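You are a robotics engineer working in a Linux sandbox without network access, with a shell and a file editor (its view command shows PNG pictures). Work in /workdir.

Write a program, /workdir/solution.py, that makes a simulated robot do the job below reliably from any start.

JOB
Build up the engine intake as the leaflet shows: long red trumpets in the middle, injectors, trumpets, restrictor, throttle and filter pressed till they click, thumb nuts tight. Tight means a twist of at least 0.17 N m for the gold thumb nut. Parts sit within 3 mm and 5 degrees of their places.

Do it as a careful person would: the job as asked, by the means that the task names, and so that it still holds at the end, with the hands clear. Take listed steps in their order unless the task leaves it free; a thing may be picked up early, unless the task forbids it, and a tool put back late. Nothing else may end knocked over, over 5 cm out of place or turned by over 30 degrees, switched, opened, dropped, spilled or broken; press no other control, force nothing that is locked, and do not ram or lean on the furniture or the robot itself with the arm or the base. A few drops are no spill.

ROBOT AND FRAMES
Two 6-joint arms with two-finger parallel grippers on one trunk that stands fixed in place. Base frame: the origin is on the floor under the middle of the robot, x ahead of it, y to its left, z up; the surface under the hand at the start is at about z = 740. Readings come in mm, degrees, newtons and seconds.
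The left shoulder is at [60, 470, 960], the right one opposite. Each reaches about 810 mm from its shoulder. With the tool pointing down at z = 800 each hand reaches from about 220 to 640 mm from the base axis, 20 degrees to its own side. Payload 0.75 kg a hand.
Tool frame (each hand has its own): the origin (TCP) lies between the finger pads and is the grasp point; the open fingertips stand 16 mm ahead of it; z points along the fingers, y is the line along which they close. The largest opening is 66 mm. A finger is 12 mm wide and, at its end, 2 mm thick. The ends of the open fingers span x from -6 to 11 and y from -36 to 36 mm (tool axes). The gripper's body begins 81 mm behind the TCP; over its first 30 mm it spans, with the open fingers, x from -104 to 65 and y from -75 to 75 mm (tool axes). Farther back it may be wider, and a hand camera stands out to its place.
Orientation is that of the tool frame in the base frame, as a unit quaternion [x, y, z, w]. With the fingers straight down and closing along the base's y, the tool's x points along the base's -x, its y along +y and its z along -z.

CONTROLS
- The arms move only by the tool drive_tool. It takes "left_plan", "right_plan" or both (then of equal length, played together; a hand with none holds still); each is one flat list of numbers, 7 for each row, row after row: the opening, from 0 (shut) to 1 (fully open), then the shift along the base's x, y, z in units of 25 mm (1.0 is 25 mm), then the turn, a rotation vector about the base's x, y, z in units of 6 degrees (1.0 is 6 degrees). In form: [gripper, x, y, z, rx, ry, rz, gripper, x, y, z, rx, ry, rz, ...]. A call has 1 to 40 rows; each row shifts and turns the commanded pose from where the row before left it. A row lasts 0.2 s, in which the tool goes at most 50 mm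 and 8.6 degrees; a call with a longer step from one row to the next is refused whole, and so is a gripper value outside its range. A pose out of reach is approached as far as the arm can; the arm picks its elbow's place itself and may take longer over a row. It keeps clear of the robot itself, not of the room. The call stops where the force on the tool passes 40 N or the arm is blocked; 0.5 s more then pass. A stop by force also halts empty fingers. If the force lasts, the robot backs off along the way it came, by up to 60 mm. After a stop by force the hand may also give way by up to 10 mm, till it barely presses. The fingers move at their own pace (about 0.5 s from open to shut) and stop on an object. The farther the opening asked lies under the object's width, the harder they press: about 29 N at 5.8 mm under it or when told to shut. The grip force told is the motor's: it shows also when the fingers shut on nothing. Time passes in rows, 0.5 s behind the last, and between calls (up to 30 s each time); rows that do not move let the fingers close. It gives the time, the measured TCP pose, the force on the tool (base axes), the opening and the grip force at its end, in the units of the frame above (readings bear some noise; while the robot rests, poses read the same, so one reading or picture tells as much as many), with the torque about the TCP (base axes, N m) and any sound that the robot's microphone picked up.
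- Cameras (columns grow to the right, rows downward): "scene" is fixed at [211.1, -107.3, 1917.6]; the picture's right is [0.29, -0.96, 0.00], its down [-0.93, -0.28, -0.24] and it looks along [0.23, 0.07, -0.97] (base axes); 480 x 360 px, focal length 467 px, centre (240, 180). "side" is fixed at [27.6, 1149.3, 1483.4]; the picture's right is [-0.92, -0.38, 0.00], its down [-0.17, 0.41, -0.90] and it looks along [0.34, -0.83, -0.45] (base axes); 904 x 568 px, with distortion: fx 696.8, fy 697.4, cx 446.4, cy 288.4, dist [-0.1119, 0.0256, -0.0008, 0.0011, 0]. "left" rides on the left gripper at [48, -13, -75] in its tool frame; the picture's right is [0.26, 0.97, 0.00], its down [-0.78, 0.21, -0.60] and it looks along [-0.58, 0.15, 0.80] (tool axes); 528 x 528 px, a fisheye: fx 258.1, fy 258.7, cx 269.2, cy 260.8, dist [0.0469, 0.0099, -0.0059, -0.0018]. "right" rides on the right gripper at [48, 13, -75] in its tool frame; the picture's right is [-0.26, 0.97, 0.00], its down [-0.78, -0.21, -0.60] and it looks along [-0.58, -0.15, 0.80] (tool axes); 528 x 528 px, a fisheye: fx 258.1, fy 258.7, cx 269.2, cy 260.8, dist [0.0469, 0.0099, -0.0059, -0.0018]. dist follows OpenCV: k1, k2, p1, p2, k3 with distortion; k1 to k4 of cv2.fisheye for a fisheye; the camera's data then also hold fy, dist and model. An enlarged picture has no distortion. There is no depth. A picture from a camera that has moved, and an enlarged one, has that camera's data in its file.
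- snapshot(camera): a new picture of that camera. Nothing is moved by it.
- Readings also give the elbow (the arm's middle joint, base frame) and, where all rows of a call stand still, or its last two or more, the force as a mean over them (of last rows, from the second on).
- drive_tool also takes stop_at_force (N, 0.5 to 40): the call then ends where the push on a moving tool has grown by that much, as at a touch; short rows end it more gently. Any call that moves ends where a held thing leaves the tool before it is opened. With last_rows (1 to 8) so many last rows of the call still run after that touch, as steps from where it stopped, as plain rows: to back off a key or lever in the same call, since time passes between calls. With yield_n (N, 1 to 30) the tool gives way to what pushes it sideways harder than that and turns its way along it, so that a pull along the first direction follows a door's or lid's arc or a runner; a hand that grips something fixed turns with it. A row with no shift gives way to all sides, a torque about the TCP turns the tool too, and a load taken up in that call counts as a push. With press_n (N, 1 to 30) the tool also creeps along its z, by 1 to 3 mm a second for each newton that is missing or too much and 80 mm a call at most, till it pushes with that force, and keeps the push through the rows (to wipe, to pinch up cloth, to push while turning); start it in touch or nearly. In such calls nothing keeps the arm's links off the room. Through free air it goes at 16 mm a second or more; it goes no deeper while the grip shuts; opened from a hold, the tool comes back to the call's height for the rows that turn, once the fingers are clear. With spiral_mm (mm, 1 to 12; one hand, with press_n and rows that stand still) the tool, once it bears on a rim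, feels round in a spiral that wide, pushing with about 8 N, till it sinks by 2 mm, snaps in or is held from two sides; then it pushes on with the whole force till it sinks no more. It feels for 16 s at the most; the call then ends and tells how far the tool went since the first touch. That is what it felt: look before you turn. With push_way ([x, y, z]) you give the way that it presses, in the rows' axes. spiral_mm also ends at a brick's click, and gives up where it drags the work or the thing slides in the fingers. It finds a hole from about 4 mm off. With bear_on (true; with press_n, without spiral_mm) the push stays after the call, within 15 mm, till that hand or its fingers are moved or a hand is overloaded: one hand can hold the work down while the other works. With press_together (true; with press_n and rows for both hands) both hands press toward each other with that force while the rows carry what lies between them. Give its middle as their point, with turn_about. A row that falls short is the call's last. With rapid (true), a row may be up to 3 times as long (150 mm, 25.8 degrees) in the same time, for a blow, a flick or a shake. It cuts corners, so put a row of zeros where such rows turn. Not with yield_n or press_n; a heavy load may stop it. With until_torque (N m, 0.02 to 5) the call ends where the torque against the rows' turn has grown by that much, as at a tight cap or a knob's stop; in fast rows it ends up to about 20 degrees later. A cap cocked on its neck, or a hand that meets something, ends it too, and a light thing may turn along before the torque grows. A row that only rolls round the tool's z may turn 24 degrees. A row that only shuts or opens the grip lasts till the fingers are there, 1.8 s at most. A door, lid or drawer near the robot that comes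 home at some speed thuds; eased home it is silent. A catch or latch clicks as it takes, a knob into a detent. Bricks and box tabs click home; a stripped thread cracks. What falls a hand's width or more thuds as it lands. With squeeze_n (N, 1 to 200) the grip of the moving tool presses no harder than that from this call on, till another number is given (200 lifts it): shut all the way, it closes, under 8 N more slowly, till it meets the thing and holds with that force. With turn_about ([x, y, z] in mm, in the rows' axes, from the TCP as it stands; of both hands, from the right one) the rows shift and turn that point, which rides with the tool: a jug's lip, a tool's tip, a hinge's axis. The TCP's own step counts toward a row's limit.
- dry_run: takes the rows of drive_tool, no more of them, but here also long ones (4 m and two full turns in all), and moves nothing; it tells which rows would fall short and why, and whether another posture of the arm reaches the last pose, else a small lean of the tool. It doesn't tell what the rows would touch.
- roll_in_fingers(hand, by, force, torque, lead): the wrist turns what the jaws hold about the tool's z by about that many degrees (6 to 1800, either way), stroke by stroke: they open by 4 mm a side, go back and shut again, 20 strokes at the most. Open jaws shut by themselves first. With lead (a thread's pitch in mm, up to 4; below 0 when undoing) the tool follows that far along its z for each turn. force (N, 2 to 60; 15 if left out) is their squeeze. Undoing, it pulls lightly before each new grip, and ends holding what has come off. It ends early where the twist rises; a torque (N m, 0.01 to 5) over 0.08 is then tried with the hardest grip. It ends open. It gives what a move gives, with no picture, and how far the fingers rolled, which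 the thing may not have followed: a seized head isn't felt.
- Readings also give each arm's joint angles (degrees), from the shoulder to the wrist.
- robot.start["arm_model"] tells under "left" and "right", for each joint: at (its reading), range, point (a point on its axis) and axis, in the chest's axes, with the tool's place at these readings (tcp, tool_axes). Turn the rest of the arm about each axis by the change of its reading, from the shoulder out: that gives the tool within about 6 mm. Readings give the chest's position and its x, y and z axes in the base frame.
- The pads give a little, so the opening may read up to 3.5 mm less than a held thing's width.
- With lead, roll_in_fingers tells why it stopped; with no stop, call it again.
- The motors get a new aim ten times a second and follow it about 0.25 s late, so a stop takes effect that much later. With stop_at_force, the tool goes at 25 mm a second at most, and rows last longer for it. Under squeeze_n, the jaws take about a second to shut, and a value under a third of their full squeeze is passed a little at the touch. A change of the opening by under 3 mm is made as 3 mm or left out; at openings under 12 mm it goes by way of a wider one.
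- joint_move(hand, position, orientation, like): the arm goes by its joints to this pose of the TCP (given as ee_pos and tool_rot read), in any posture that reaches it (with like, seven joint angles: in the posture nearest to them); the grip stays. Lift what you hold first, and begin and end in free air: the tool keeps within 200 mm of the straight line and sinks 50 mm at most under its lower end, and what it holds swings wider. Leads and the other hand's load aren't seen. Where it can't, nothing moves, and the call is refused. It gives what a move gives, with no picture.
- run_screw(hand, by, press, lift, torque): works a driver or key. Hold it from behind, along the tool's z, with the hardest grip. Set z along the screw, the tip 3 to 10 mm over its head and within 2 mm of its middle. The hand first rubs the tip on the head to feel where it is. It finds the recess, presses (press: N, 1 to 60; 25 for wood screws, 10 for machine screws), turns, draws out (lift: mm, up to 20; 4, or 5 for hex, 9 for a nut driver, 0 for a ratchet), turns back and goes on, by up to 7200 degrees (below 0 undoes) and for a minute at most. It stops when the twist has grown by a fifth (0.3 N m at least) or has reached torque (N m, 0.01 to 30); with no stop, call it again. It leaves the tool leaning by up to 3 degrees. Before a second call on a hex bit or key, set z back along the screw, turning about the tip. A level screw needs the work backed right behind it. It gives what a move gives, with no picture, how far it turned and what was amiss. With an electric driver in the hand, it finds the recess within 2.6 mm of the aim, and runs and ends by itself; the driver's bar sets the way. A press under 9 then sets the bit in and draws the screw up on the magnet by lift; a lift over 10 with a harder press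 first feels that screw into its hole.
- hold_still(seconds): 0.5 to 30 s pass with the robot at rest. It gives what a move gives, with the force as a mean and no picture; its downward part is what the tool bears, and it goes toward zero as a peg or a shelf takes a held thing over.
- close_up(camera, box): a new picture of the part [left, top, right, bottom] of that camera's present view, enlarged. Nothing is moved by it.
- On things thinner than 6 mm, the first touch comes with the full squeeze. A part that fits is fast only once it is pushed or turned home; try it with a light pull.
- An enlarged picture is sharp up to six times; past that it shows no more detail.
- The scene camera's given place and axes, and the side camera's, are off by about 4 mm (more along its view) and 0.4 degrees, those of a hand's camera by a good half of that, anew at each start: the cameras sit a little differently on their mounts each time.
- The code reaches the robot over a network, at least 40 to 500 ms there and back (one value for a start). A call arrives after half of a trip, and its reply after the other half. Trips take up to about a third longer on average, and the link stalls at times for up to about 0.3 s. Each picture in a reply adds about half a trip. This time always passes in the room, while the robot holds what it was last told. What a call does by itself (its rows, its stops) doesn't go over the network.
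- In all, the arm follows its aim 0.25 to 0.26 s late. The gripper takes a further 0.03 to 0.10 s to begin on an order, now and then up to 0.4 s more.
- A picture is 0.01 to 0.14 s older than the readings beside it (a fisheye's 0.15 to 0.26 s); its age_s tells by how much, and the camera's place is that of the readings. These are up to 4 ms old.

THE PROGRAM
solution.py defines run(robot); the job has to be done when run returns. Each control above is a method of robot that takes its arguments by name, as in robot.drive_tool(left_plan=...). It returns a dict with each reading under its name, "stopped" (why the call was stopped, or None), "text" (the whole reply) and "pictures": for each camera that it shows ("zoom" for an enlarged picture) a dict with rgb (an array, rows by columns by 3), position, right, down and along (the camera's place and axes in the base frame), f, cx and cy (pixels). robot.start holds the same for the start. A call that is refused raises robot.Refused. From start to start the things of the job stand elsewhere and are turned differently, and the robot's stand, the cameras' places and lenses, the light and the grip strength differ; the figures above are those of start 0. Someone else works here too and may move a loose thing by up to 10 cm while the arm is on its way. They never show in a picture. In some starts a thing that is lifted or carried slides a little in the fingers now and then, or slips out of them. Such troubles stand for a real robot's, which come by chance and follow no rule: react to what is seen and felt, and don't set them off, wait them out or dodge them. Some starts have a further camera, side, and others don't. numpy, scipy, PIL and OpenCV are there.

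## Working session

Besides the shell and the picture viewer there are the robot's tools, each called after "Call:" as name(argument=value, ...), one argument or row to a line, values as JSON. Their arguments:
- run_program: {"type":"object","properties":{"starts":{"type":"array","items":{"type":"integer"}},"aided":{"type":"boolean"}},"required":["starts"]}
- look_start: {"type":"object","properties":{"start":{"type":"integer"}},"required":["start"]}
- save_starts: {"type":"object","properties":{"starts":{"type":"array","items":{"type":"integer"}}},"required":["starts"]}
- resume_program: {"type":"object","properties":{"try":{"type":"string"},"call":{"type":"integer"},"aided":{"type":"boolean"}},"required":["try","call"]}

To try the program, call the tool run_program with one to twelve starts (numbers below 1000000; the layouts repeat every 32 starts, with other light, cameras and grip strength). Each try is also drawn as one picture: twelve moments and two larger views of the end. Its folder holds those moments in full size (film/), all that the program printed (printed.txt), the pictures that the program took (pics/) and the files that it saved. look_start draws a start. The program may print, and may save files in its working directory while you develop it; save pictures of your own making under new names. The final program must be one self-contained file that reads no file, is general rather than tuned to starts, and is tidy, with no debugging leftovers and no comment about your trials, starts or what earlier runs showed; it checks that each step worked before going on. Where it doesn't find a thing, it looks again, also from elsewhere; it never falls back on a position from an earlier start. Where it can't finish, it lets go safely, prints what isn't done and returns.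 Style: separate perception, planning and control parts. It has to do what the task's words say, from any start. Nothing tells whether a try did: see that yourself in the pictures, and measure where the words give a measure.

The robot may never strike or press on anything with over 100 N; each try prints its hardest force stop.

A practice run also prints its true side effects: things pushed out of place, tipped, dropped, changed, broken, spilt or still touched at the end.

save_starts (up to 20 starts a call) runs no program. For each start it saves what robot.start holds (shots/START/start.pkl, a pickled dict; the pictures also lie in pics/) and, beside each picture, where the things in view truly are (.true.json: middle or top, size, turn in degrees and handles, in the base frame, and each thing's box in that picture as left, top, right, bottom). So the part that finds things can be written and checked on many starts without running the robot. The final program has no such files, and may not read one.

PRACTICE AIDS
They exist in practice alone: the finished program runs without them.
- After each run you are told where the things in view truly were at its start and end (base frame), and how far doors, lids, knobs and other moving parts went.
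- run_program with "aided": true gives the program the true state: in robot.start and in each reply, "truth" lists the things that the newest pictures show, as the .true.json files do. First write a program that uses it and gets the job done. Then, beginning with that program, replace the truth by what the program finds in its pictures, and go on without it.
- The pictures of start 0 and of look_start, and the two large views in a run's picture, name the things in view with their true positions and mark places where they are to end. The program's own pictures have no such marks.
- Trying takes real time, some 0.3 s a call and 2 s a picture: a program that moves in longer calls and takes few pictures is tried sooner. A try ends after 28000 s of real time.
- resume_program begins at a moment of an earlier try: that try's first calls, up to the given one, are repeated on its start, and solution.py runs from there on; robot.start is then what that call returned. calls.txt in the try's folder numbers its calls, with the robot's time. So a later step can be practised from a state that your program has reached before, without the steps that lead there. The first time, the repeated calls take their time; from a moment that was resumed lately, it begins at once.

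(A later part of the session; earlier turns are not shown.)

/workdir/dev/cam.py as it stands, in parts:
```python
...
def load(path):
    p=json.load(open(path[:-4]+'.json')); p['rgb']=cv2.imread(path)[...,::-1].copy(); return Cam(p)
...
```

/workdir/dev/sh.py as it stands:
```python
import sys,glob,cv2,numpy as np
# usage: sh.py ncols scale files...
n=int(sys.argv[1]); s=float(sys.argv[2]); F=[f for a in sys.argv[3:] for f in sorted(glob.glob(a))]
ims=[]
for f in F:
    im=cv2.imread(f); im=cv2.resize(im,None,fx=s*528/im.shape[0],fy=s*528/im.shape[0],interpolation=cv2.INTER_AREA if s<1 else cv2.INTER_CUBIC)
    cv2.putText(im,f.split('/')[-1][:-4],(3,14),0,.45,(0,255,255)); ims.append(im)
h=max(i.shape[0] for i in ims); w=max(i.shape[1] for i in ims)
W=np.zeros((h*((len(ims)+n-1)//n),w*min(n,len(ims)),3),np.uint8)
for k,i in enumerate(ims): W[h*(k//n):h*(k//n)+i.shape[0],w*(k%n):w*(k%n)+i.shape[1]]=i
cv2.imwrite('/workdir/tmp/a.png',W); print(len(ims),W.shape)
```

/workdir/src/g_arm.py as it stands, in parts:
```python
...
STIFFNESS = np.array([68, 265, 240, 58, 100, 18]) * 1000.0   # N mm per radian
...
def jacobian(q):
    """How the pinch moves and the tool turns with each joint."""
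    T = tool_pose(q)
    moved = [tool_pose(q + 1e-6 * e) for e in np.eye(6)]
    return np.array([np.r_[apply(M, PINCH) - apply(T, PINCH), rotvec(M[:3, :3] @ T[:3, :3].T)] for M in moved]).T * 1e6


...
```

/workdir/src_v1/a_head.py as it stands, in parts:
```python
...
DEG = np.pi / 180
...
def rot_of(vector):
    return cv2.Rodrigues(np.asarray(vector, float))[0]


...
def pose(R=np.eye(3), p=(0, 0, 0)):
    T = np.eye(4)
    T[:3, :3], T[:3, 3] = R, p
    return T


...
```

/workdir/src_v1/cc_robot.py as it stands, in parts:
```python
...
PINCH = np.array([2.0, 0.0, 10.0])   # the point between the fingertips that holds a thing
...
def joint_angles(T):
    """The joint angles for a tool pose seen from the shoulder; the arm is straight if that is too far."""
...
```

```bash
cd /workdir; grep -v ' fit ' runs/019_start0/log.txt | cut -c1-170 | awk '$1>=640' | awk '/swung|SEEN thumb/{n++; if(n%8>1 && $1<800) next} {print}' | tail -62; cat dev/vis.py; sed -n 1,30p dev/t7.py
```

```text
 803 1531.4 swung l pinch [ -0.5  70.7 129. ] h -95 l 40 r -0.4 F [-20.5  11.4   1. ] Mz 0.43 open 21.4 22.6
 807 1538.4 SEEN thumb nut [-0.5  0.4 -0.2 -0.1 -0.  39.2] T [555.0, 35.0] z[858.0, 871.0] yaw -63.0 tilt 0
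 809 1546.2 swung l pinch [ -0.3  73.7 129. ] h -95 l 40 r -0.7 F [-21.9  13.1   2.3] Mz 0.42 open 21.1 21.4
 813 1553.1 SEEN thumb nut [-0.6  0.5  0.3 -0.1 -0.  38.4] T [555.0, 35.0] z[858.0, 871.0] yaw -64.0 tilt 0
 816 1561.1 swung l pinch [ -0.5  70.7 128.9] h -95 l 40 r -0.2 F [-20.3   9.5   0.7] Mz 0.37 open 21.1 21.4
 820 1567.9 SEEN thumb nut [-0.6  0.4  0.2 -0.  -0.  37.9] T [555.0, 35.0] z[858.0, 871.0] yaw -65.0 tilt 0
 823 1575.3 swung l pinch [ -0.4  70.9 128.5] h -95 l 40 r -0.2 F [-17.8   9.4   0.4] Mz 0.4 open 21.1 20.8
 827 1582.6 SEEN thumb nut [-0.6  0.6 -0.  -0.1 -0.  37.4] T [555.0, 35.0] z[858.0, 871.0] yaw -65.0 tilt 0
 829 1589.1 swung l pinch [ -0.5  70.5 128.2] h -95 l 40 r -0.3 F [-18.6   9.1  -0.1] Mz 0.37 open 21.1 20.9
 833 1596.0 SEEN thumb nut [-0.6  0.4 -0.2 -0.  -0.  36.8] T [555.0, 35.0] z[858.0, 871.0] yaw -66.0 tilt 0
 836 1605.4 swung l pinch [ -0.3  70.8 128.8] h -95 l 40 r -0.8 F [-20.1  12.4  -0.3] Mz 0.4 open 21.1 19.6
 842 1616.1 CHECKPOINT nuts_on_the_cover
 842 1616.1 ===== restrictor [  0.   0. 122.]
 842 1616.1 PLAN 0.8 right lean 30 pick 55 place 41 [ 595. -218.] [560. -35. 862.]
 851 1637.4 load [1.3 1.7 0.5] tilt 0.8 open 42.5 T [590.0, -218.0] z[785.0, 844.0] yaw -104.0 tilt 1
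 853 1641.5 load [1.3 1.7 0.5] tilt 0.1 open 42.5 T [556.0, -33.0] z[884.0, 943.0] yaw -118.0 tilt 0
 855 1641.5 SEEN plenum cover [-0.7  1.3 -0.6  0.2  0.1  0.4] T [555.0, -34.0] z[796.0, 872.0] yaw -89.0 tilt 0
 862 1653.2 goal [-0.4  1.4 -0.6 -0.   0.   0. ]
 862 1653.2 hover off [ -0.5   1.5  10.6   0.4   0.3 -14.4] Fz -1.7 open 42.5
 864 1656.5 low off [ -0.4   1.9   2.9   0.1   0.2 -14.2] Fz 5.9 open 42.5
 865 1658.3 push 8 off [ -0.8   0.8   2.4   0.1   0.4 -13.8] Fz 12.9 open 42.2
 866 1660.2 push 14 off [ -2.7  -1.5   1.2   0.4   0.8 -13.6] Fz 14.5 open 41.9
 867 1662.0   !  {}  ['heard: snap']
 867 1662.0 push 20 off [ -2.7  -1.6  -1.   -0.    1.3 -12.6] Fz 23.4 open 41.9
 871 1667.0 SEEN restrictor [-1.7  0.9  3.2 -0.1 -0.   0. ] T [555.0, -34.0] z[863.0, 922.0] yaw -121.0 tilt 0
 873 1670.1 CHECKPOINT restrictor
 873 1670.1 ===== throttle [  0.   0. 172.]
 873 1670.1 PLAN 1.3 right lean 30 pick 32 place 60 [ 668. -344.] [560. -35. 912.]
 885 1688.4 load [-0.7  1.4 -1.6] tilt 0.4 open 45.0 T [660.0, -346.0] z[781.0, 820.0] yaw -112.0 tilt 1
 887 1693.3 load [-0.6  1.4 -1.6] tilt 0.1 open 45.0 T [557.0, -35.0] z[937.0, 976.0] yaw -84.0 tilt 0
 889 1693.3 SEEN restrictor [-1.5  0.4  3.2  0.1  0.1 -0. ] T [555.0, -34.0] z[863.0, 922.0] yaw -121.0 tilt 0
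 891 1698.8 goal [-1.1 -0.9  3.8 -0.   0.   0. ]
 891 1698.8 hover off [-1.2 -1.4 16.6 -0.  -0.1 -0.5] Fz 0.9 open 45.0
 892 1700.6 low off [-1.2  1.4  5.  -0.4 -0.6 -0.1] Fz 4.3 open 45.0
 893 1702.4 push 8 off [-1.3  1.2  1.9 -0.2 -0.6  0.1] Fz 8.2 open 45.0
 894 1704.3 push 14 off [-1.2  1.2  1.5 -0.2 -0.6  0.1] Fz 14.3 open 45.0
 895 1706.1   !  {}  ['heard: snap']
 895 1706.1 push 20 off [ -3.   -1.3 -10.5   0.6   0.3   0.2] Fz 18.5 open 44.0
 899 1711.2 SEEN throttle [-0.6  1.4  1.1 -0.2 -0.1  0.1] T [555.0, -35.0] z[913.0, 952.0] yaw -79.0 tilt 0
 901 1714.6 CHECKPOINT throttle
 901 1714.6 ===== air filter [  0.    0.  202.4]
 901 1714.6 PLAN 1.9 right lean 35 pick -24 place 41 [ 516. -343.] [560. -35. 942.]
 908 1728.5 Traceback (most recent call last):
  File "solution.py", line 1528, in run
    try: main(SPY)
         ~~~~^^^^^
  File "solution.py", line 1584, in main
    job.install(seat); side_zoom(apply(job.jig.T@seat.T,(0,0,20)),130,name.replace(' ','_'))
    ~~~~~~~~~~~^^^^^^
  File "solution.py", line 1559, in g
    r=f(s,*a,**k)
  File "solution.py", line 1447, in install
    self.pick(move)
    ~~~~~~~~~^^^^^^
  File "solution.py", line 1350, in pick
    self.check_load(arm)
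    ~~~~~~~~~~~~~~~^^^^^
  File "solution.py", line 1559, in g
    r=f(s,*a,**k)
  File "solution.py", line 1327, in check_load
    raise Trouble(f"the {kind.name} is not in the fingers")
<run_path>.Trouble: the air filter is not in the fingers
import sys,glob,pickle,time
sys.path.insert(0,'/workdir/dev')
from an import sheet,plot,perr,Cam,load,tri
import kin
for f in sorted(glob.glob('/workdir/src/*.py')): exec(compile(open(f).read(),f,'exec'))
np.set_printoptions(precision=2,suppress=True,linewidth=200)
def draw(view,fitter,fit,im=None,s=2,col=(255,0,255)):
    if im is None: im=cv2.resize(view.rgb,None,fx=s,fy=s,interpolation=cv2.INTER_CUBIC)
    if not hasattr(fitter,'points') or len(fitter.points)<1: return im
    uv,n,_=fitter.image(fit.twist); gap,st=fitter.offsets(uv,n,0.8)
    for p,g,w in zip(uv,gap,st):
        cv2.circle(im,tuple(np.round(((p+0.5)*s-0.5)*16).astype(int)),14,(0,255,0) if abs(g)<0.8 and w>0.4 else col,-1,cv2.LINE_AA,4)
    return im
from an import *
def load_(q):
    P,A,t=frames('left',q); s,e,w=P[0],P[2],P[3]; ax=(t-w)/199.7
    ms=[(0.8,s+(e-s)*.6,1),(0.7,e+(w-e)*.5,2),(0.9,w+ax*85,5)]
    return np.array([sum(m*9.81*np.cross(c-P[j],[0,0,-1.])@A[j]/1000 for m,c,last in ms if j<=last) for j in range(6)])
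def data(i,k):
    L=pickle.load(open(f'/workdir/runs/010_start{i}/log.pkl','rb'))
    D=[d for d in L if d.get('side')==k and d['tag'] in('big','small','rest')]
    c=np.array([ik(k,d['cmd'][k]) for d in D]); m=np.array([ik(k,readT(d,k)) for d in D]); g=np.array([load_(q) for q in m])
    tau=np.array([jac(k,q).T@np.r_[np.array(d[k+'_force'])/1000,d[k+'_moment']] for q,d in zip(m,D)])
    return np.degrees(c),np.degrees(m),g,tau,np.array([d['tag'] for d in D])
if __name__=='__main__':
  ims=[]
  for i,k in ((0,'left'),(0,'right')):
    c,m,g,tau,tag=data(i,k); dm=np.vstack([0*m[0],np.diff(m,axis=0)]); d=m-c
    for j in (0,1,2,4):
        x=g[:,j] if j else dm[:,j].clip(-2,2)
        s=[(dm[:,j]>0.25)&(tag=='small'),(dm[:,j]<-0.25)&(tag=='small'),(dm[:,j]>0.25)&(tag=='big'),(dm[:,j]<-0.25)&(tag=='big')]
        ims.append(plot([(x[a],d[a,j]) for a in s],380,260,f'{i}{k} j{j} d vs load'))
    print(i,k,'rest moves',np.abs(dm[tag=='rest']).max(0))
    for j in ():
        A=np.c_[d[:,j],g[:,j],np.ones(len(d))]; x=np.linalg.lstsq(A,tau[:,j],rcond=None)[0]; print('  tau',j,x,'res',(A@x-tau[:,j]).std().round(3),'sd',tau[:,j].std().round(3))
  sheet(ims,4,'/workdir/tmp/a.png')
```

```bash
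cd /workdir
cat > dev/m1.py <<'E'
from vis import *
def calls(run,name):
    L=pickle.load(open(f'/workdir/runs/{run}/calls.pkl','rb')); sh=np.array([60,470.*(1 if name=='left' else -1),960])
    out=[]; cmd=None; last=None
    for n,f,kw,r in L:
        if name+'_ee_pos' not in r: continue
        T=pose(Rotation.from_quat(r[name+'_tool_rot']).as_matrix(),np.array(r[name+'_ee_pos'])-sh); q=joint_angles(T)
        if cmd is None: cmd=T; last=q; continue
        rows=np.reshape(kw.get(name+'_plan',[]),(-1,7))
        if not len(rows): continue
        path=[joint_angles(cmd)]
        for w in rows: cmd=pose(rot_of(w[4:]*6*DEG)@cmd[:3,:3],cmd[:3,3]+25*w[1:4]); path.append(joint_angles(cmd))
        if r['stopped']: cmd=T
        out.append(dict(n=n,q=q,q0=last,c=joint_angles(cmd),c0=path[0],path=np.array(path),stopped=r['stopped'],rows=len(rows),F=np.array(r[name+'_force']),M=np.array(r[name+'_moment']),T=T,cmd=cmd,opening=r[name+'_opening'])); last=q
    return out
if __name__=='__main__':
    for d in calls(sys.argv[1],sys.argv[2]):
        if int(sys.argv[3])<=d['n']<=int(sys.argv[4]):
            print(d['n'],d['rows'],'dc',(d['c']-d['c0'])/DEG,'dq',(d['q']-d['q0'])/DEG,'q-c',(d['q']-d['c'])/DEG,'S' if d['stopped'] else '')
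E
cd dev; python m1.py 019_start0 right 244 254;python m1.py 019_start0 right 389 399;python m1.py 019_start0 right 497 507; python m1.py 019_start0 right 853 864; python m1.py 019_start0 left 595 606; python -c "
from m1 import *
print([ (d['n'],d['opening']) for d in calls('019_start0','right')[-4:]])
for d in calls('019_start0','left'):
    if 462<d['n']<478: print(d['n'],d['rows'],d['q']/DEG,(d['q']-d['c'])/DEG,d['F'],d['M'],d['T'][:3,3],'S' if d['stopped'] else '')
"
```

```text
246 3 dc [-0.08  1.24  0.13  0.68 -1.26 -1.1 ] dq [-0.01  1.26  0.13  0.61 -1.13 -1.04] q-c [ 0.3  -0.26  0.    0.48  0.17 -0.02] 
247 2 dc [-0.09 -0.   -0.    0.15 -0.07 -0.14] dq [-0.16 -0.01  0.02 -0.13 -0.    0.09] q-c [ 0.22 -0.28  0.02  0.19  0.24  0.21] 
248 2 dc [ 0.22 -0.    0.    0.27 -0.2  -0.22] dq [-0.04  0.14 -0.05  0.19  0.09 -0.26] q-c [-0.05 -0.14 -0.03  0.11  0.53  0.17] 
249 2 dc [-0.   -0.    0.    0.57 -0.11 -0.45] dq [ 0.04  0.02  0.07  0.73 -0.15 -0.28] q-c [ 0.   -0.12  0.04  0.27  0.49  0.34] 
250 2 dc [-0.24 -0.    0.    0.13 -0.04 -0.45] dq [-0.01  0.03 -0.1   0.07 -0.35 -0.44] q-c [ 0.23 -0.09 -0.05  0.21  0.18  0.35] 
251 2 dc [-0.12  0.   -0.   -0.03  0.65  0.14] dq [-0.3  -0.01  0.1   0.48  0.19 -0.6 ] q-c [ 0.05 -0.1   0.05  0.72 -0.27 -0.39] 
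252 2 dc [ 0.45 -0.01 -1.15 -1.21  0.64  1.26] dq [ 0.28  0.01 -0.58 -1.27  0.76  1.4 ] q-c [-0.13 -0.08  0.62  0.66 -0.15 -0.25] 
253 6 dc [ 0.    1.99  1.56  1.3  -2.77 -1.68] dq [ 0.04  0.46  0.25  0.97 -2.02 -0.76] q-c [-0.09 -1.61 -0.69  0.33  0.6   0.67] 
254 5 dc [-0.03 -1.04 -0.37 -0.47  0.84  0.88] dq [-0.    0.02 -0.14 -0.1   0.35 -0.02] q-c [-0.06 -0.55 -0.46  0.7   0.11 -0.23] 
391 3 dc [-0.31  1.55 -1.65 -0.19 -1.09 -0.24] dq [-0.27  1.83 -1.63 -0.42 -0.95  0.2 ] q-c [ 0.63  0.57 -1.19 -1.98  1.62  0.67] 
392 2 dc [ 0.21  0.07 -0.02  0.43  0.87 -0.32] dq [-0.02  0.16 -0.32  0.25  0.37 -0.51] q-c [ 0.4   0.67 -1.49 -2.16  1.12  0.49] 
393 2 dc [0.11 0.   0.   0.06 0.62 0.31] dq [0.13 0.02 0.07 0.28 0.81 0.15] q-c [ 0.42  0.69 -1.43 -1.94  1.32  0.33] 
394 2 dc [-0.18 -0.   -0.01 -0.33 -0.49 -0.17] dq [ 0.    0.23 -0.52 -0.34 -0.1   0.11] q-c [ 0.6   0.91 -1.94 -1.94  1.71  0.61] 
395 2 dc [-0.09  0.01 -0.01  0.27  0.53 -0.15] dq [-0.03  0.21 -0.45  0.02  0.49 -0.14] q-c [ 0.66  1.12 -2.38 -2.19  1.67  0.62] 
396 2 dc [-0.02  0.    0.    0.21  0.24  0.04] dq [-0.22 -0.08  0.23  0.61 -0.16 -0.49] q-c [ 0.47  1.03 -2.15 -1.8   1.27  0.09] 
397 2 dc [ 0.32 -0.01 -0.07 -0.61  0.26  0.6 ] dq [ 0.02  0.15 -0.31 -0.05  0.4   0.05] q-c [ 0.17  1.2  -2.39 -1.24  1.42 -0.47] 
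398 4 dc [ 0.    1.07  1.44  0.19 -1.9  -0.28] dq [-0.2   0.47  0.91 -0.66 -1.54  0.44] q-c [-0.04  0.61 -2.92 -2.09  1.78  0.25] 
399 5 dc [-0.28  0.89  0.51 -0.81  1.06  0.65] dq [ 0.18  0.08  0.1  -0.31  0.25  0.52] q-c [ 0.42 -0.2  -3.33 -1.59  0.98  0.13] 
499 3 dc [ 0.29  1.21  0.61  0.45 -2.12 -0.09] dq [ 0.37  1.12  1.01  0.42 -2.71  0.41] q-c [ 0.1  -0.37 -0.89 -0.36  0.47  0.61] 
500 2 dc [-0.35  0.01 -0.01 -0.09  0.31 -0.41] dq [-0.05  0.04  0.03  0.22  0.1  -0.89] q-c [ 0.41 -0.34 -0.85 -0.05  0.26  0.12] 
501 2 dc [-0.22 -0.04 -1.09 -0.27  0.49  0.53] dq [-0.53  0.29 -0.91  0.05  0.87  0.2 ] q-c [ 0.1  -0.01 -0.67  0.27  0.64 -0.21] 
502 2 dc [ 0.48  0.   -0.   -0.22  0.34  0.19] dq [ 0.49  0.08 -0.17 -0.8   0.33  0.89] q-c [ 0.11  0.06 -0.83 -0.31  0.63  0.49] 
503 2 dc [-0.26  0.   -0.11  0.59  0.39 -0.72] dq [-0.02 -0.    0.05  0.64 -0.02 -1.04] q-c [ 0.35  0.06 -0.67 -0.26  0.22  0.18] 
504 2 dc [-0.16  0.   -0.15 -0.23  0.51  0.49] dq [-0.38 -0.   -0.1   0.21  0.82  0.07] q-c [ 0.13  0.05 -0.62  0.18  0.53 -0.24] 
505 2 dc [ 0.39 -0.01  0.01 -0.26 -0.69  0.36] dq [ 0.29 -0.   -0.06 -0.41 -0.39  0.49] q-c [ 0.04  0.06 -0.69  0.03  0.83 -0.11] 
506 5 dc [-0.    1.47  1.87  0.06 -2.54 -0.09] dq [ 0.02  0.62  0.86  0.1  -2.13 -0.13] q-c [ 0.06 -0.79 -1.7   0.07  1.24 -0.15] 
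507 3 dc [ 0.05  0.29 -1.35 -0.08  0.26  0.13] dq [-0.02  0.06 -0.08  0.06  0.04 -0.16] q-c [-0.01 -1.02 -0.43  0.21  1.02 -0.45] 
856 3 dc [-0.24  0.48  1.99  0.13 -2.12 -0.29] dq [-0.27  0.15  1.47  0.2  -1.61 -0.36] q-c [-0.   -0.19  0.71  0.54 -0.01 -0.67] 
857 2 dc [ 0.3   0.    0.27 -0.16 -0.25  0.3 ] dq [-0.03 -0.    0.28  0.02 -0.27 -0.04] q-c [-0.34 -0.19  0.72  0.72 -0.03 -1.02] 
858 2 dc [ 0.22  0.   -0.   -0.11  0.04  0.18] dq [ 0.26  0.03  0.23 -0.13 -0.16  0.31] q-c [-0.3  -0.16  0.95  0.7  -0.22 -0.89] 
859 2 dc [-0.2   0.01 -1.11  0.15  0.42 -0.26] dq [ 0.02  0.04 -0.78 -0.07  0.64  0.05] q-c [-0.08 -0.13  1.28  0.48 -0.   -0.58] 
860 2 dc [-0.11  0.18 -0.01  0.15  0.1  -0.14] dq [-0.04  0.24 -0.32  0.07  0.19 -0.07] q-c [-0.01 -0.07  0.97  0.41  0.08 -0.5 ] 
861 2 dc [-0.04  0.08 -0.    0.03  0.24 -0.08] dq [-0.02  0.28  0.    0.03  0.06 -0.03] q-c [ 0.01  0.13  0.98  0.4  -0.09 -0.45] 
862 2 dc [-0.02 -0.   -0.42  0.01  0.7  -0.06] dq [-0.01  0.   -0.02  0.01  0.02 -0.02] q-c [ 0.02  0.13  1.38  0.41 -0.77 -0.41] 
863 5 dc [-0.    0.39  2.98  0.   -2.77 -0.  ] dq [-0.04 -0.16  1.94  0.21 -2.27 -0.42] q-c [-0.03 -0.43  0.34  0.61 -0.27 -0.83] 
864 3 dc [ 0.12  0.08 -0.16 -0.16  0.07  0.17] dq [ 0.05  0.02 -0.1  -0.12  0.21  0.1 ] q-c [-0.1  -0.49  0.4   0.66 -0.13 -0.89] 
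595 12 dc [-11.76   8.13 -32.22  23.96  17.05 -62.17] dq [-12.26   6.42 -32.37  26.29  16.11 -63.91] q-c [-0.35 -1.29  0.14  0.94 -0.17 -0.6 ] 
598 3 dc [ 0.33  1.29 -1.19 -0.28 -1.02  0.92] dq [ 0.27  1.52 -0.94 -0.29 -0.6   0.98] q-c [-0.4  -1.06  0.38  0.92  0.24 -0.55] 
599 2 dc [-0.2   0.    0.   -0.    0.37 -0.36] dq [ 0.05  0.13  0.01 -0.32 -0.37  0.04] q-c [-0.14 -0.94  0.39  0.61 -0.5  -0.15] 
600 2 dc [-0.12 -0.   -0.18  0.46  0.68 -0.35] dq [-0.05  0.11 -0.59  0.38  1.21 -0.6 ] q-c [-0.07 -0.82 -0.02  0.53  0.03 -0.41] 
601 2 dc [-0.09  0.07 -0.02 -0.12 -0.32  0.48] dq [-0.2   0.23 -0.64  0.11  0.43  0.19] q-c [-0.19 -0.66 -0.64  0.77  0.78 -0.7 ] 
602 2 dc [ 0.26  0.15 -0.04 -0.21  0.15  0.15] dq [-0.01  0.    0.25  0.03 -0.35  0.08] q-c [-0.46 -0.81 -0.35  1.    0.28 -0.77] 
603 2 dc [ 0.16  0.01 -0.01 -0.28  0.25  0.08] dq [ 0.3   0.22 -0.31 -0.61  0.55  0.45] q-c [-0.33 -0.6  -0.65  0.68  0.57 -0.41] 
604 2 dc [-0.29 -0.02 -0.08  0.53 -0.11 -0.5 ] dq [-0.05  0.13 -0.16  0.18 -0.31 -0.18] q-c [-0.09 -0.45 -0.73  0.33  0.37 -0.08] 
605 5 dc [-0.    0.92  2.42 -0.01 -2.67  0.02] dq [-0.02 -0.62  2.87  0.02 -2.87 -0.05] q-c [-0.11 -2.   -0.28  0.36  0.17 -0.16] 
606 3 dc [-0.01 -0.26 -0.32 -0.02 -0.22  0.03] dq [-0.1   0.06 -0.15  0.37  0.19 -0.48] q-c [-0.2  -1.68 -0.11  0.75  0.58 -0.67] 
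[(905, 60.1), (906, 60.1), (907, 41.9), (908, 41.9)]
463 5 [-26.9   32.81  92.98  58.98  43.38 -95.31] [-0.17  1.06  1.1   0.04 -0.5  -0.01] [  1.4  -0.7 -11.7] [-0.07 -0.11 -0.21] [ 528.3 -136.2  -98. ] 
465 21 [-42.88  49.28  40.9  -14.97  46.73  25.73] [ 0.24  1.18 -2.23 -1.44  1.82  0.43] [ 2.1 -2.2  1.7] [ 0.25  0.07 -0.05] [ 489.5 -505.9    8.4] 
468 3 [-42.89  49.49  44.73 -14.66  43.7   26.49] [0. 0. 0. 0. 0. 0.] [ 0.3 -0.8 -1.2] [-0.22 -0.09  0.06] [ 489.4 -502.3  -16.5] S
469 2 [-42.98  49.51  44.29 -14.28  44.21  26.04] [0. 0. 0. 0. 0. 0.] [ 1.9 -0.6 -2.4] [-0.15 -0.05  0.04] [ 488.9 -502.6  -14.9] S
470 2 [-43.24  49.44  44.41 -14.21  44.09  25.77] [-0.13  3.76 -0.64  0.68  0.77 -0.74] [ 18.  -16.3 -10.7] [ 0.01  0.09 -0.05] [ 486.8 -504.6  -14.7] 
471 2 [-43.03  49.48  44.46 -14.68  43.83  26.48] [0. 0. 0. 0. 0. 0.] [-2.4  2.4 -2. ] [-0.26 -0.11  0.08] [ 488.4 -503.9  -14.6] S
472 2 [-43.11  49.49  44.44 -14.65  43.87  26.1 ] [0. 0. 0. 0. 0. 0.] [ 1.1 -0.8 -1.9] [-0.25 -0.17  0.06] [ 487.7 -504.5  -14.7] S
473 2 [-43.01  49.39  44.53 -14.88  44.12  26.21] [-0.04  3.73 -0.68  0.14  0.95 -0.33] [ 13.4 -12.4 -13.8] [-0.12 -0.22  0.06] [ 487.5 -503.5  -14.7] 
474 2 [-43.02  49.23  44.52 -14.9   43.85  26.46] [ 0.03  4.84 -1.15  0.08  1.34 -0.45] [ 22.  -20.3 -13.5] [ 0.01  0.11 -0.03] [ 488.  -504.1  -12. ] 
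475 6 [-42.97  49.4   44.7  -14.93  43.83  26.95] [0. 0. 0. 0. 0. 0.] [-11.7  10.4  -5.5] [-0.21 -0.09  0.03] [ 488.1 -503.3  -15.4] S
476 5 [-43.01  49.31  44.97 -14.99  43.89  27.05] [-0.04 -0.19 -0.11 -0.24 -0.3   0.1 ] [ 2.4 -3.3 -0.3] [-0.13 -0.1   0.03] [ 486.9 -503.2  -16.4] 
477 5 [-43.01  49.34  44.83 -14.79  43.99  26.59] [ 0.    1.47  0.23  0.2   0.09 -0.46] [-0.1  0.9 -7.7] [-0.05  0.08 -0.01] [ 487.3 -503.   -16. ] 
```

```bash
cd /workdir/dev; cat > m2.py <<'E'
from m1 import *
def tau(d): 
    J=jacobian(d['q']); T=d['T']; r=T[:3,:3]@PINCH; M=d['M']*1000-np.cross(r,d['F']); return J.T@np.r_[d['F'],M]/1000
if __name__=='__main__':
  for run,name,a,b in (('019_start0','right',244,254),('019_start0','right',497,506),('019_start0','left',458,477)):
    for d in calls(run,name):
        if a<=d['n']<=b: print(d['n'],'dq',(d['q']-d['q0'])[:5]/DEG,'c-q',(d['c']-d['q'])[:5]/DEG,'-tau/K',-tau(d)[:5]*1000/STIFFNESS[:5]/DEG,'tau',tau(d)[1:3],'bend %.0f'%(d['q'][2]/DEG-11.3),'S' if d['stopped'] else '')
E
python m2.py
```

```text
246 dq [-0.01  1.26  0.13  0.61 -1.13] c-q [-0.3   0.26 -0.   -0.48 -0.17] -tau/K [-0.31  0.56  0.4  -0.22  0.06] tau [-2.59 -1.69] bend 75 
247 dq [-0.16 -0.01  0.02 -0.13 -0.  ] c-q [-0.22  0.28 -0.02 -0.19 -0.24] -tau/K [-0.76  0.26 -0.08 -0.12 -0.36] tau [-1.21  0.32] bend 75 
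248 dq [-0.04  0.14 -0.05  0.19  0.09] c-q [ 0.05  0.14  0.03 -0.11 -0.53] -tau/K [-0.34  0.17 -0.27  0.09 -0.63] tau [-0.77  1.12] bend 75 
249 dq [ 0.04  0.02  0.07  0.73 -0.15] c-q [-0.    0.12 -0.04 -0.27 -0.49] -tau/K [-0.49  0.24 -0.23  0.04 -0.66] tau [-1.09  0.96] bend 75 
250 dq [-0.01  0.03 -0.1   0.07 -0.35] c-q [-0.23  0.09  0.05 -0.21 -0.18] -tau/K [-0.36  0.36  0.29 -0.14  0.05] tau [-1.68 -1.23] bend 75 
251 dq [-0.3  -0.01  0.1   0.48  0.19] c-q [-0.05  0.1  -0.05 -0.72  0.27] -tau/K [-0.13  0.24 -0.08  0.1  -0.18] tau [-1.12  0.34] bend 75 
252 dq [ 0.28  0.01 -0.58 -1.27  0.76] c-q [ 0.13  0.08 -0.62 -0.66  0.15] -tau/K [-0.52 -0.28 -0.92  0.2  -1.14] tau [1.29 3.84] bend 74 
253 dq [ 0.04  0.46  0.25  0.97 -2.02] c-q [ 0.09  1.61  0.69 -0.33 -0.6 ] -tau/K [ 0.03  1.88  0.93 -0.51 -0.14] tau [-8.67 -3.89] bend 75 
254 dq [-0.    0.02 -0.14 -0.1   0.35] c-q [ 0.06  0.55  0.46 -0.7  -0.11] -tau/K [ 0.32  1.07  1.03 -0.3   0.67] tau [-4.95 -4.29] bend 74 
499 dq [ 0.37  1.12  1.01  0.42 -2.71] c-q [-0.1   0.37  0.89  0.36 -0.47] -tau/K [-0.11  0.56  0.56  0.06  0.42] tau [-2.6  -2.34] bend 62 
500 dq [-0.05  0.04  0.03  0.22  0.1 ] c-q [-0.41  0.34  0.85  0.05 -0.26] -tau/K [-0.57  0.21 -0.43 -0.06 -0.74] tau [-0.96  1.81] bend 62 
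501 dq [-0.53  0.29 -0.91  0.05  0.87] c-q [-0.1   0.01  0.67 -0.27 -0.64] -tau/K [ 0.13 -0.23 -1.02  0.01 -1.45] tau [1.06 4.29] bend 62 
502 dq [ 0.49  0.08 -0.17 -0.8   0.33] c-q [-0.11 -0.06  0.83  0.31 -0.63] -tau/K [ 0.13 -0.17 -0.76 -0.04 -1.04] tau [0.76 3.19] bend 61 
503 dq [-0.02 -0.    0.05  0.64 -0.02] c-q [-0.35 -0.06  0.67  0.26 -0.22] -tau/K [-0.57  0.05 -0.33 -0.03 -0.56] tau [-0.23  1.4 ] bend 61 
504 dq [-0.38 -0.   -0.1   0.21  0.82] c-q [-0.13 -0.05  0.62 -0.18 -0.53] -tau/K [-0.6  -0.36 -1.03 -0.02 -1.38] tau [1.66 4.32] bend 61 
505 dq [ 0.29 -0.   -0.06 -0.41 -0.39] c-q [-0.04 -0.06  0.69 -0.03 -0.83] -tau/K [ 0.48 -0.06 -0.69  0.04 -1.23] tau [0.28 2.89] bend 61 
506 dq [ 0.02  0.62  0.86  0.1  -2.13] c-q [-0.06  0.79  1.7  -0.07 -1.24] -tau/K [ 0.67  1.19  0.42  0.12 -0.3 ] tau [-5.51 -1.76] bend 62 
458 dq [-0.3   0.14 -0.05 -0.02  0.7 ] c-q [ 0.01  1.02 -0.61  0.1  -0.05] -tau/K [-1.    0.29 -0.25  0.3  -0.59] tau [-1.36  1.03] bend 83 
459 dq [-0.09  0.08 -1.03 -0.31  0.32] c-q [ 0.35  0.92 -0.88 -0.59 -0.27] -tau/K [-0.76 -0.02 -0.66  0.51 -0.84] tau [0.12 2.76] bend 82 
460 dq [ 0.33 -0.05 -0.   -1.53 -0.27] c-q [ 0.27  0.98 -0.89 -0.7   0.12] -tau/K [-0.16  0.04 -0.27  0.16 -0.32] tau [-0.19  1.13] bend 82 
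461 dq [ 0.02 -0.02  0.   -0.14 -0.05] c-q [ 0.16  1.01 -0.89 -0.88  0.46] -tau/K [-0.1   0.11  0.1  -0.16 -0.01] tau [-0.51 -0.42] bend 82 
462 dq [-0.    0.03 -0.06 -0.19  0.12] c-q [ 0.16  0.97 -0.83 -0.69  0.34] -tau/K [-0.44  0.19  0.15 -0.07  0.02] tau [-0.87 -0.63] bend 82 
463 dq [-0.   -4.99 -0.06 -5.97  2.72] c-q [ 0.17 -1.06 -1.1  -0.04  0.5 ] -tau/K [ 0.33 -1.29 -0.74  0.88  0.39] tau [5.95 3.11] bend 82 
465 dq [-15.99  16.47 -52.08 -73.95   3.35] c-q [-0.24 -1.18  2.23  1.44 -1.82] -tau/K [ 0.05  0.2   0.23 -0.05  0.25] tau [-0.95 -0.95] bend 30 
468 dq [-0.01  0.21  3.83  0.31 -3.04] c-q [0. 0. 0. 0. 0.] -tau/K [ 0.15 -0.13 -0.04  0.11  0.1 ] tau [0.61 0.18] bend 33 S
469 dq [-0.09  0.02 -0.43  0.38  0.52] c-q [0. 0. 0. 0. 0.] -tau/K [-0.59 -0.33 -0.14 -0.11  0.07] tau [1.52 0.61] bend 33 S
470 dq [-0.26 -0.07  0.12  0.08 -0.12] c-q [ 0.13 -3.76  0.64 -0.68 -0.77] -tau/K [-0.93 -1.56 -0.17 -0.32  1.23] tau [7.21 0.72] bend 33 
471 dq [ 0.21  0.03  0.05 -0.48 -0.27] c-q [0. 0. 0. 0. 0.] -tau/K [-0.04 -0.26 -0.28  0.03 -0.28] tau [1.19 1.17] bend 33 S
472 dq [-0.08  0.01 -0.02  0.04  0.04] c-q [0. 0. 0. 0. 0.] -tau/K [-0.19 -0.22 -0.07 -0.02  0.15] tau [1.02 0.31] bend 33 S
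473 dq [ 0.11 -0.09  0.09 -0.23  0.25] c-q [ 0.04 -3.73  0.68 -0.14 -0.95] -tau/K [-0.64 -1.98 -0.65 -0.51  0.68] tau [9.15 2.73] bend 33 
474 dq [-0.02 -0.16 -0.01 -0.02 -0.28] c-q [-0.03 -4.84  1.15 -0.08 -1.34] -tau/K [-0.97 -1.99 -0.26 -0.36  1.47] tau [9.19 1.09] bend 33 
475 dq [ 0.06  0.17  0.18 -0.03 -0.02] c-q [0. 0. 0. 0. 0.] -tau/K [ 0.66 -0.84 -1.14 -0.09 -1.62] tau [3.88 4.76] bend 33 S
476 dq [-0.04 -0.09  0.27 -0.07  0.06] c-q [0.04 0.19 0.11 0.24 0.3 ] -tau/K [0.31 0.   0.17 0.13 0.4 ] tau [-0.02 -0.7 ] bend 34 
477 dq [ 0.    0.03 -0.14  0.2   0.09] c-q [-0.   -1.47 -0.23 -0.2  -0.09] -tau/K [-0.32 -1.17 -0.83 -0.26 -0.63] tau [5.42 3.47] bend 34 
```

```bash
cd /workdir; grep ' fit ' runs/019_start0/log.txt | awk '{k=$4; s[k]=s[k]" "$6} END{for(k in s) print k, substr(s[k],1,330)}'; grep -h 'push\|low' runs/015_start0/log.txt | cut -c1-110 | head -24; python dev/sh.py 4 0.6 'runs/019_start0/fits/08[4-9]*restr*.jpg' 'runs/019_start0/fits/09*filter*.jpg' 'runs/019_start0/fits/0855*cover*.jpg' 'runs/019_start0/fits/046*cover*.jpg'
```

```text
long_trumpet  0.75 0.72 0.77 0.09 0.75 0.81 0.72 0.73
air_filter  0.79
throttle  0.60 0.52 0.54 0.57
restrictor  0.68 0.59 0.61 0.65 0.70
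plenum_cover  0.77 0.60 0.59 0.81 0.72
short_trumpet  0.80 0.72 0.72 0.84 0.83 0.73 0.73 0.78
thumb_nut  0.87 0.80 0.83 0.07 0.09 0.11 0.11 0.14 0.88 0.86 0.87 0.16 0.88 0.89 0.88 0.89 0.88 0.87 0.88 0.85 0.89 0.86 0.90 0.07 0.06 0.06 0.06 0.05 0.06 0.09 0.87 0.74 0.85 0.60 0.82 0.80 0.78 0.80 0.80 0.81 0.79 0.82 0.80 0.82 0.80 0.81 0.82 0.82 0.83 0.82 0.83 0.83 0.83 0.82 0.82 0.85 0.87 0.87 0.85 0.82 0.83 0.83 0.82 0.83 0.81 0.82
jig  0.74 0.78 0.80 0.84 0.73 0.68 0.79 0.69 0.85 0.74 0.71
  58  123.8 low off [ 3.51  0.67  1.68 -1.3   0.49 -0.8 ] F [-7.9 -7.5  9.7] M [-0.21 -0.04 -0.1 ] open 15.2
  59  125.7 push 8 off [ 3.42  0.6   1.19 -1.3   0.44 -0.9 ] F [-1.3 -2.4 11.9] M [ 0.   -0.16  0.05] open 15.
  60  127.5 push 14 off [ 3.67  0.53  0.75 -1.42  0.36 -0.75] F [-2.3 -0.6 20.4] M [-0.25 -0.2  -0.24] open 14
  61  129.4 push 20 off [ 1.6  -0.29 -0.96 -0.94  0.31 -0.96] F [-2.9 -2.2 24.3] M [ 0.   -0.2   0.15] open 14
  83  160.6 low off [ 0.81  0.28  1.48 -0.35  0.41 -0.33] F [ -7.9 -10.6  10.2] M [-0.15  0.03 -0.16] open 14.
  84  162.5 push 8 off [ 1.01  0.51  1.3  -0.73  0.53 -0.37] F [ 3.1  6.4 11.9] M [-0.14 -0.16 -0.09] open 14.
  85  164.5 push 14 off [ 1.    0.6   0.9  -0.71  0.72 -0.21] F [-1.7 -2.  19.3] M [ 0.14 -0.22  0.31] open 14
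  86  166.3 push 20 off [ 0.66  0.   -0.21 -0.62  0.56 -0.27] F [ 3.2  4.  23.9] M [-0.03 -0.1  -0.14] open 14
 105  194.4 low off [ 0.95  0.6   1.46 -0.3   0.02  0.31] F [-10.9 -15.6  11.1] M [-0.04  0.29  0.1 ] open 14.
 106  196.3 push 8 off [ 0.65  0.45  1.22 -0.19  0.27  0.59] F [-0.2 -0.8 12.1] M [ 0.18 -0.18  0.31] open 14.
 107  198.2 push 14 off [ 0.55  0.04  0.93 -0.2   0.42  0.65] F [ 0.1  0.4 19.5] M [ 0.   -0.13 -0.08] open 14
 108  200.1 push 20 off [ 0.28  0.09 -0.17 -0.21  0.54  0.97] F [ 2.7  2.1 21.9] M [ 0.14 -0.51  0.28] open 14
 130  240.8 low off [-0.05 -0.18  2.08 -0.41 -0.62 -0.21] F [-12.4  12.6  12.5] M [0.39 0.16 0.28] open 14.9
 131  242.7 push 8 off [-0.52  0.04  1.78 -0.31 -0.67 -0.32] F [-0.6  2.5 11.9] M [-0.19 -0.21 -0.27] open 14.
 132  244.6 push 14 off [-0.53  0.02  1.55 -0.2  -0.64 -0.22] F [ 1.1  0.8 16.9] M [-0.1  -0.23 -0.11] open 14
 133  246.5 push 20 off [-1.43  0.38  0.26 -0.04 -0.27  0.13] F [ 4.9 -7.7 22.4] M [-0.03 -0.17  0.27] open 14
 166  299.1 low off [  0.99  -1.07   3.02  -0.29   0.46 -88.82] F [ 6.8 -6.4  1.9] M [ 0.24  0.06 -0.13] open 
 167  301.0 push 6 off [ -0.01   0.1    1.14  -0.36   0.74 -88.61] F [ 4.1 -8.   2. ] M [-0.18 -0.27  0.09] op
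 198  350.0 low off [  1.42  -1.48   0.73  -0.3    0.45 -51.2 ] F [-8.6  8.1 11.5] M [ 0.01 -0.03 -0.04] open 
 199  351.9 push 6 off [  1.42  -1.51   0.67  -0.39   0.7  -51.1 ] F [-3.3  0.7  9.7] M [-0.33 -0.03  0.13] op
 227  401.2 low off [-0.25 -0.87  1.25  0.5   0.66 -0.39] F [2.1 2.1 2.5] M [-0.23  0.21  0.1 ] open 22.0
 228  403.1 push 6 off [-0.8  -1.04  0.57  0.63  0.83 -0.21] F [-5.7 -4.5  1.7] M [ 0.43 -0.22 -0.1 ] open 22.
9 (951, 1268, 3)
```

View /workdir/tmp/a.png

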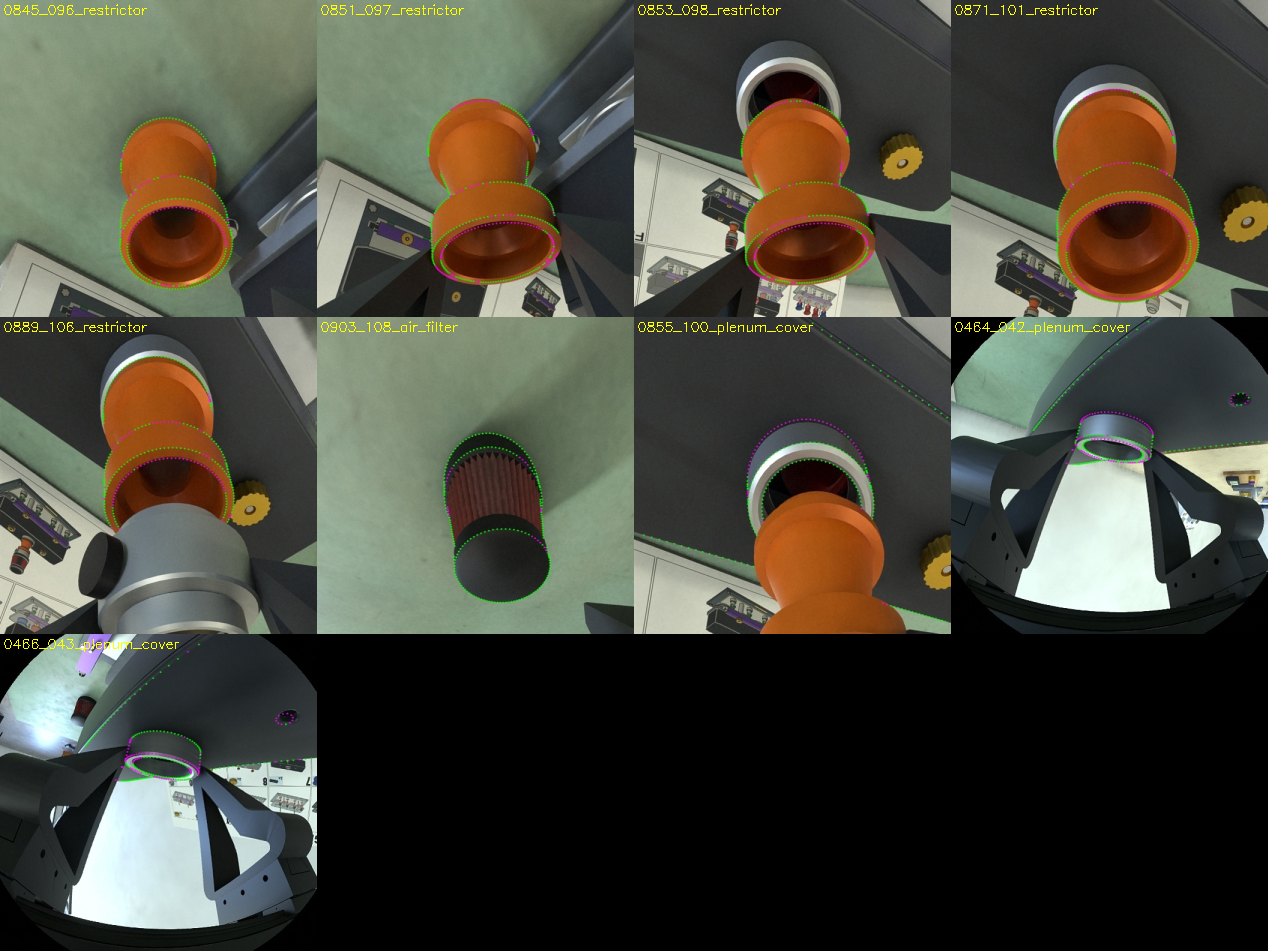

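```bash
cd /workdir/dev; cat bundle.py t12.py; python -c "
import pickle
L=pickle.load(open('../runs/019_start0/calls.pkl','rb')); S={}
for n,f,k,r in L:
    for t in r.get('truth') or []:
        if t.get('tilt',0)==0: S.setdefault(t['name'],set()).add(tuple(t['size']))
print(S)"; ls ../runs/019_start0/fits | grep 'cover.*pkl'
```

```text
from vis import *
def allpts(solids,eye,step):
    f=[e for s in solids for e in s.edges(eye,step)]
    return np.vstack([a for a,b in f]),np.vstack([b for a,b in f])
def bundle(model,P,obs,free,windows=(2,1.5,1,1,0.8,0.7),step=1.013,lens=False,verbose=True,psig=2.0):
    """obs: list of dict(view,T,sigma,hiders); returns refined P; T updated"""
    P=dict(P); n=len(free); P0=dict(P)
    for w in windows:
        m=n+(4 if lens else 0)
        H=np.eye(m)/psig**2; b=np.zeros(m); b[:n]=[(P0[k]-P[k])/psig**2 for k in free]; keep=[]; sup=[]
        S=model(P); Sd=[model({**P,k:P[k]+1e-5}) for k in free]
        for o in obs:
            v,T=o['view'],o['T']; eye=v.T[:3,3]; e=apply(inv(T),eye); st=o.get('step',step); o.setdefault('T0',T.copy())
            X,D=allpts(S,e,st); W=apply(T,X); ok=v.contains(v.project(W)); ok[ok]=unhidden(W[ok],eye,[Body(S,T)]+o.get('hiders',[]))
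            if ok.sum()<10: continue
            X,D=X[ok],D[ok]; uv=v.project(apply(T,X)); a=v.project(apply(T,X+.1*D))-uv; nn=np.c_[a[:,1],-a[:,0]]/length(a)[:,None]
            F=EdgeFitter(v,S,T,np.ones(6)); gap,s=F.offsets(uv,nn,w)
            cols=[]
            for Sk in Sd:
                Xk=allpts(Sk,e,st)[0]
                cols.append(((v.project(apply(T,Xk[ok]))-uv)*nn).sum(1)*1e5 if len(Xk)==len(ok) else np.zeros(len(uv)))
            if lens:
                z=1.0*(v.fisheye is not None); r=(uv-v.centre)/v.focal
                cols+=[z*nn[:,0],z*nn[:,1],z*(r*nn).sum(1),z*(r*nn).sum(1)*(r*r).sum(1)*2.58]
            Jp=np.array(cols).T.reshape(len(uv),m)
            Jt=np.array([((v.project(apply(T@nudge(t*1e-5),X))-uv)*nn).sum(1)*1e5 for t in np.eye(6)]).T
            wt=s/(1+(gap/(0.7*w))**2)**2/w**2*0.3
            pr=np.diag(1/o['sigma']**2); A=Jt.T@(wt[:,None]*Jt)+pr; B=Jt.T@(wt[:,None]*Jp); g=Jt.T@(wt*gap)-pr@twist_of(inv(o['T0'])@T)
            Ai=np.linalg.inv(A); H+=Jp.T@(wt[:,None]*Jp)-B.T@Ai@B; b+=Jp.T@(wt*gap)-B.T@Ai@g; keep.append((o,Ai,B,g))
            sup.append(np.mean(s*np.exp(-.5*(gap/.8)**2))); o['uv'],o['gap'],o['st']=uv,gap,s
        d=np.linalg.solve(H,b)
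        for k,x in zip(free,d): P[k]+=x
        for o,Ai,B,g in keep:
            o['T']=o['T']@nudge(Ai@(g-B@d))
            v=o['view']
            if lens and v.fisheye is not None: v.centre=v.centre+d[n:n+2]; v.focal=v.focal+d[n+2]; v.fisheye=v.fisheye+[d[n+3]*0.01,0,0,0]
        if verbose: print('w',w,'support %.3f'%np.mean(sup))
    sd=np.sqrt(np.diag(np.linalg.inv(H)))
    print(', '.join('%s=%.2f(%.2f)'%(k,P[k],s) for k,s in zip(free,sd)))
    return P
def show(o,s=2,crop=False):
    im=cv2.resize(o['view'].rgb,None,fx=s,fy=s,interpolation=cv2.INTER_CUBIC)
    for p,g,w in zip(o['uv'],o['gap'],o['st']):
        cv2.circle(im,tuple(np.round(((p+0.5)*s-0.5)*16).astype(int)),10,(0,255,0) if abs(g)<0.8 and w>0.4 else (255,0,255),-1,cv2.LINE_AA,4)
    if crop:
        a=np.maximum((o['uv'].min(0)-12)*s,0).astype(int); b=((o['uv'].max(0)+12)*s).astype(int); im=im[a[1]:b[1],a[0]:b[0]]
    return im
from fl import *
from bundle import *
B='011_start0/fits/'
def thr(p): return [Round([(17.9,0),(17.9,10),(22.9,10),(22.9,29.5),(22,30.4),(17.9,30.4),(17.9,39.3),(17.2,40)],cylinder(14.9,0,40),[(17.9,39.3),(14.9,39.4),(22.9,29.5),(22.9,10.8)]),
  Laid(Round(cylinder(p['r'],p['a'],p['b']),rings=[(p['r'],p['a']),(p['r'],p['b'])]),pose(rot_of((np.pi/2,0,0)),(0,0,p['z']))),
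  Laid(Round(cylinder(p['s'],-p['e'],p['a']),rings=[(p['s'],-p['e'])]),pose(rot_of((np.pi/2,0,0)),(0,0,p['z'])))]
P=dict(r=8,a=23.5,b=28.5,z=20,s=2.3,e=26)
obs=[]
for n in ('0163','0168','0171'):
    d=loadfit(B+n); v=d['view'].shrunk(.6); T=upright(*d['fit'][:2,3],740)
    f=EdgeFitter(v,thr(P)[:1],T,spread((2,2,1),(.3,.3,0)),hiders=d['hiders']).run(); t=time.time(); T=best_turn(v,Thing(THROTTLE,f.T),d['hiders']); print(time.time()-t); f=EdgeFitter(v,thr(P),T,spread((1,1,1),(.3,.3,2)),hiders=d['hiders']).run(); print(f.support,yaw_of(f.T)/DEG)
    obs.append(dict(view=d['view'],T=f.T,sigma=spread((2,2,1),(.3,.3,5)),hiders=d['hiders'],step=0.813))
P=bundle(thr,P,obs,list(P),windows=(6,4,3,2,1.5,1,1),verbose=False)
for o in obs: print(o['T'][:3,3],yaw_of(o['T'])/DEG)
ims=[cv2.resize(show(o,2,True),(300,300),interpolation=cv2.INTER_AREA) for o in obs]
def nut(p): return [Knurl(p['r'],.45,18,p['h'],p['z0'],13)]
P=dict(r=11,h=3.2,z0=2); obs=[]
for n in ('0068','0071'):
    d=loadfit(B+n); v=d['view'].shrunk(.5); T=upright(*d['fit'][:2,3],740)
    f=EdgeFitter(v,nut(P),T,spread((2,2,1),(.3,.3,5)),hiders=d['hiders']).run(); print(f.support,yaw_of(f.T)/DEG)
    obs.append(dict(view=d['view'],T=f.T,sigma=spread((2,2,1.5),(.3,.3,5)),hiders=d['hiders'],step=0.813))
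P=bundle(nut,P,obs,list(P),windows=(6,4,3,2,1.5,1,1),verbose=False)
for o in obs: print(o['T'][:3,3],yaw_of(o['T'])/DEG)
ims+=[cv2.resize(show(o,2,True),(300,300),interpolation=cv2.INTER_AREA) for o in obs]
cv2.imwrite('/workdir/tmp/a.png',np.hstack(ims)[...,::-1])
{'rail pillar': {(18.0, 18.0, 46.0)}, 'fuel rail': {(276.0, 22.0, 18.0)}, 'plenum cover': {(290.0, 82.0, 76.0)}, 'fuel injector': {(16.0, 24.0, 53.0)}, 'gold thumb nut': {(23.0, 23.0, 13.0)}, 'short intake trumpet': {(52.0, 52.0, 36.0)}, 'long intake trumpet': {(52.0, 52.0, 50.0)}, 'air restrictor': {(44.0, 44.0, 59.0)}, 'throttle body': {(52.0, 46.0, 39.0)}, 'air filter': {(57.0, 57.0, 63.0)}, 'injector board': {(210.0, 40.0, 18.0)}, 'leaflet': {(420.0, 193.0, 265.0)}}
0454_041_plenum_cover.pkl
0464_042_plenum_cover.pkl
0466_043_plenum_cover.pkl
0480_045_plenum_cover.pkl
0855_100_plenum_cover.pkl
```

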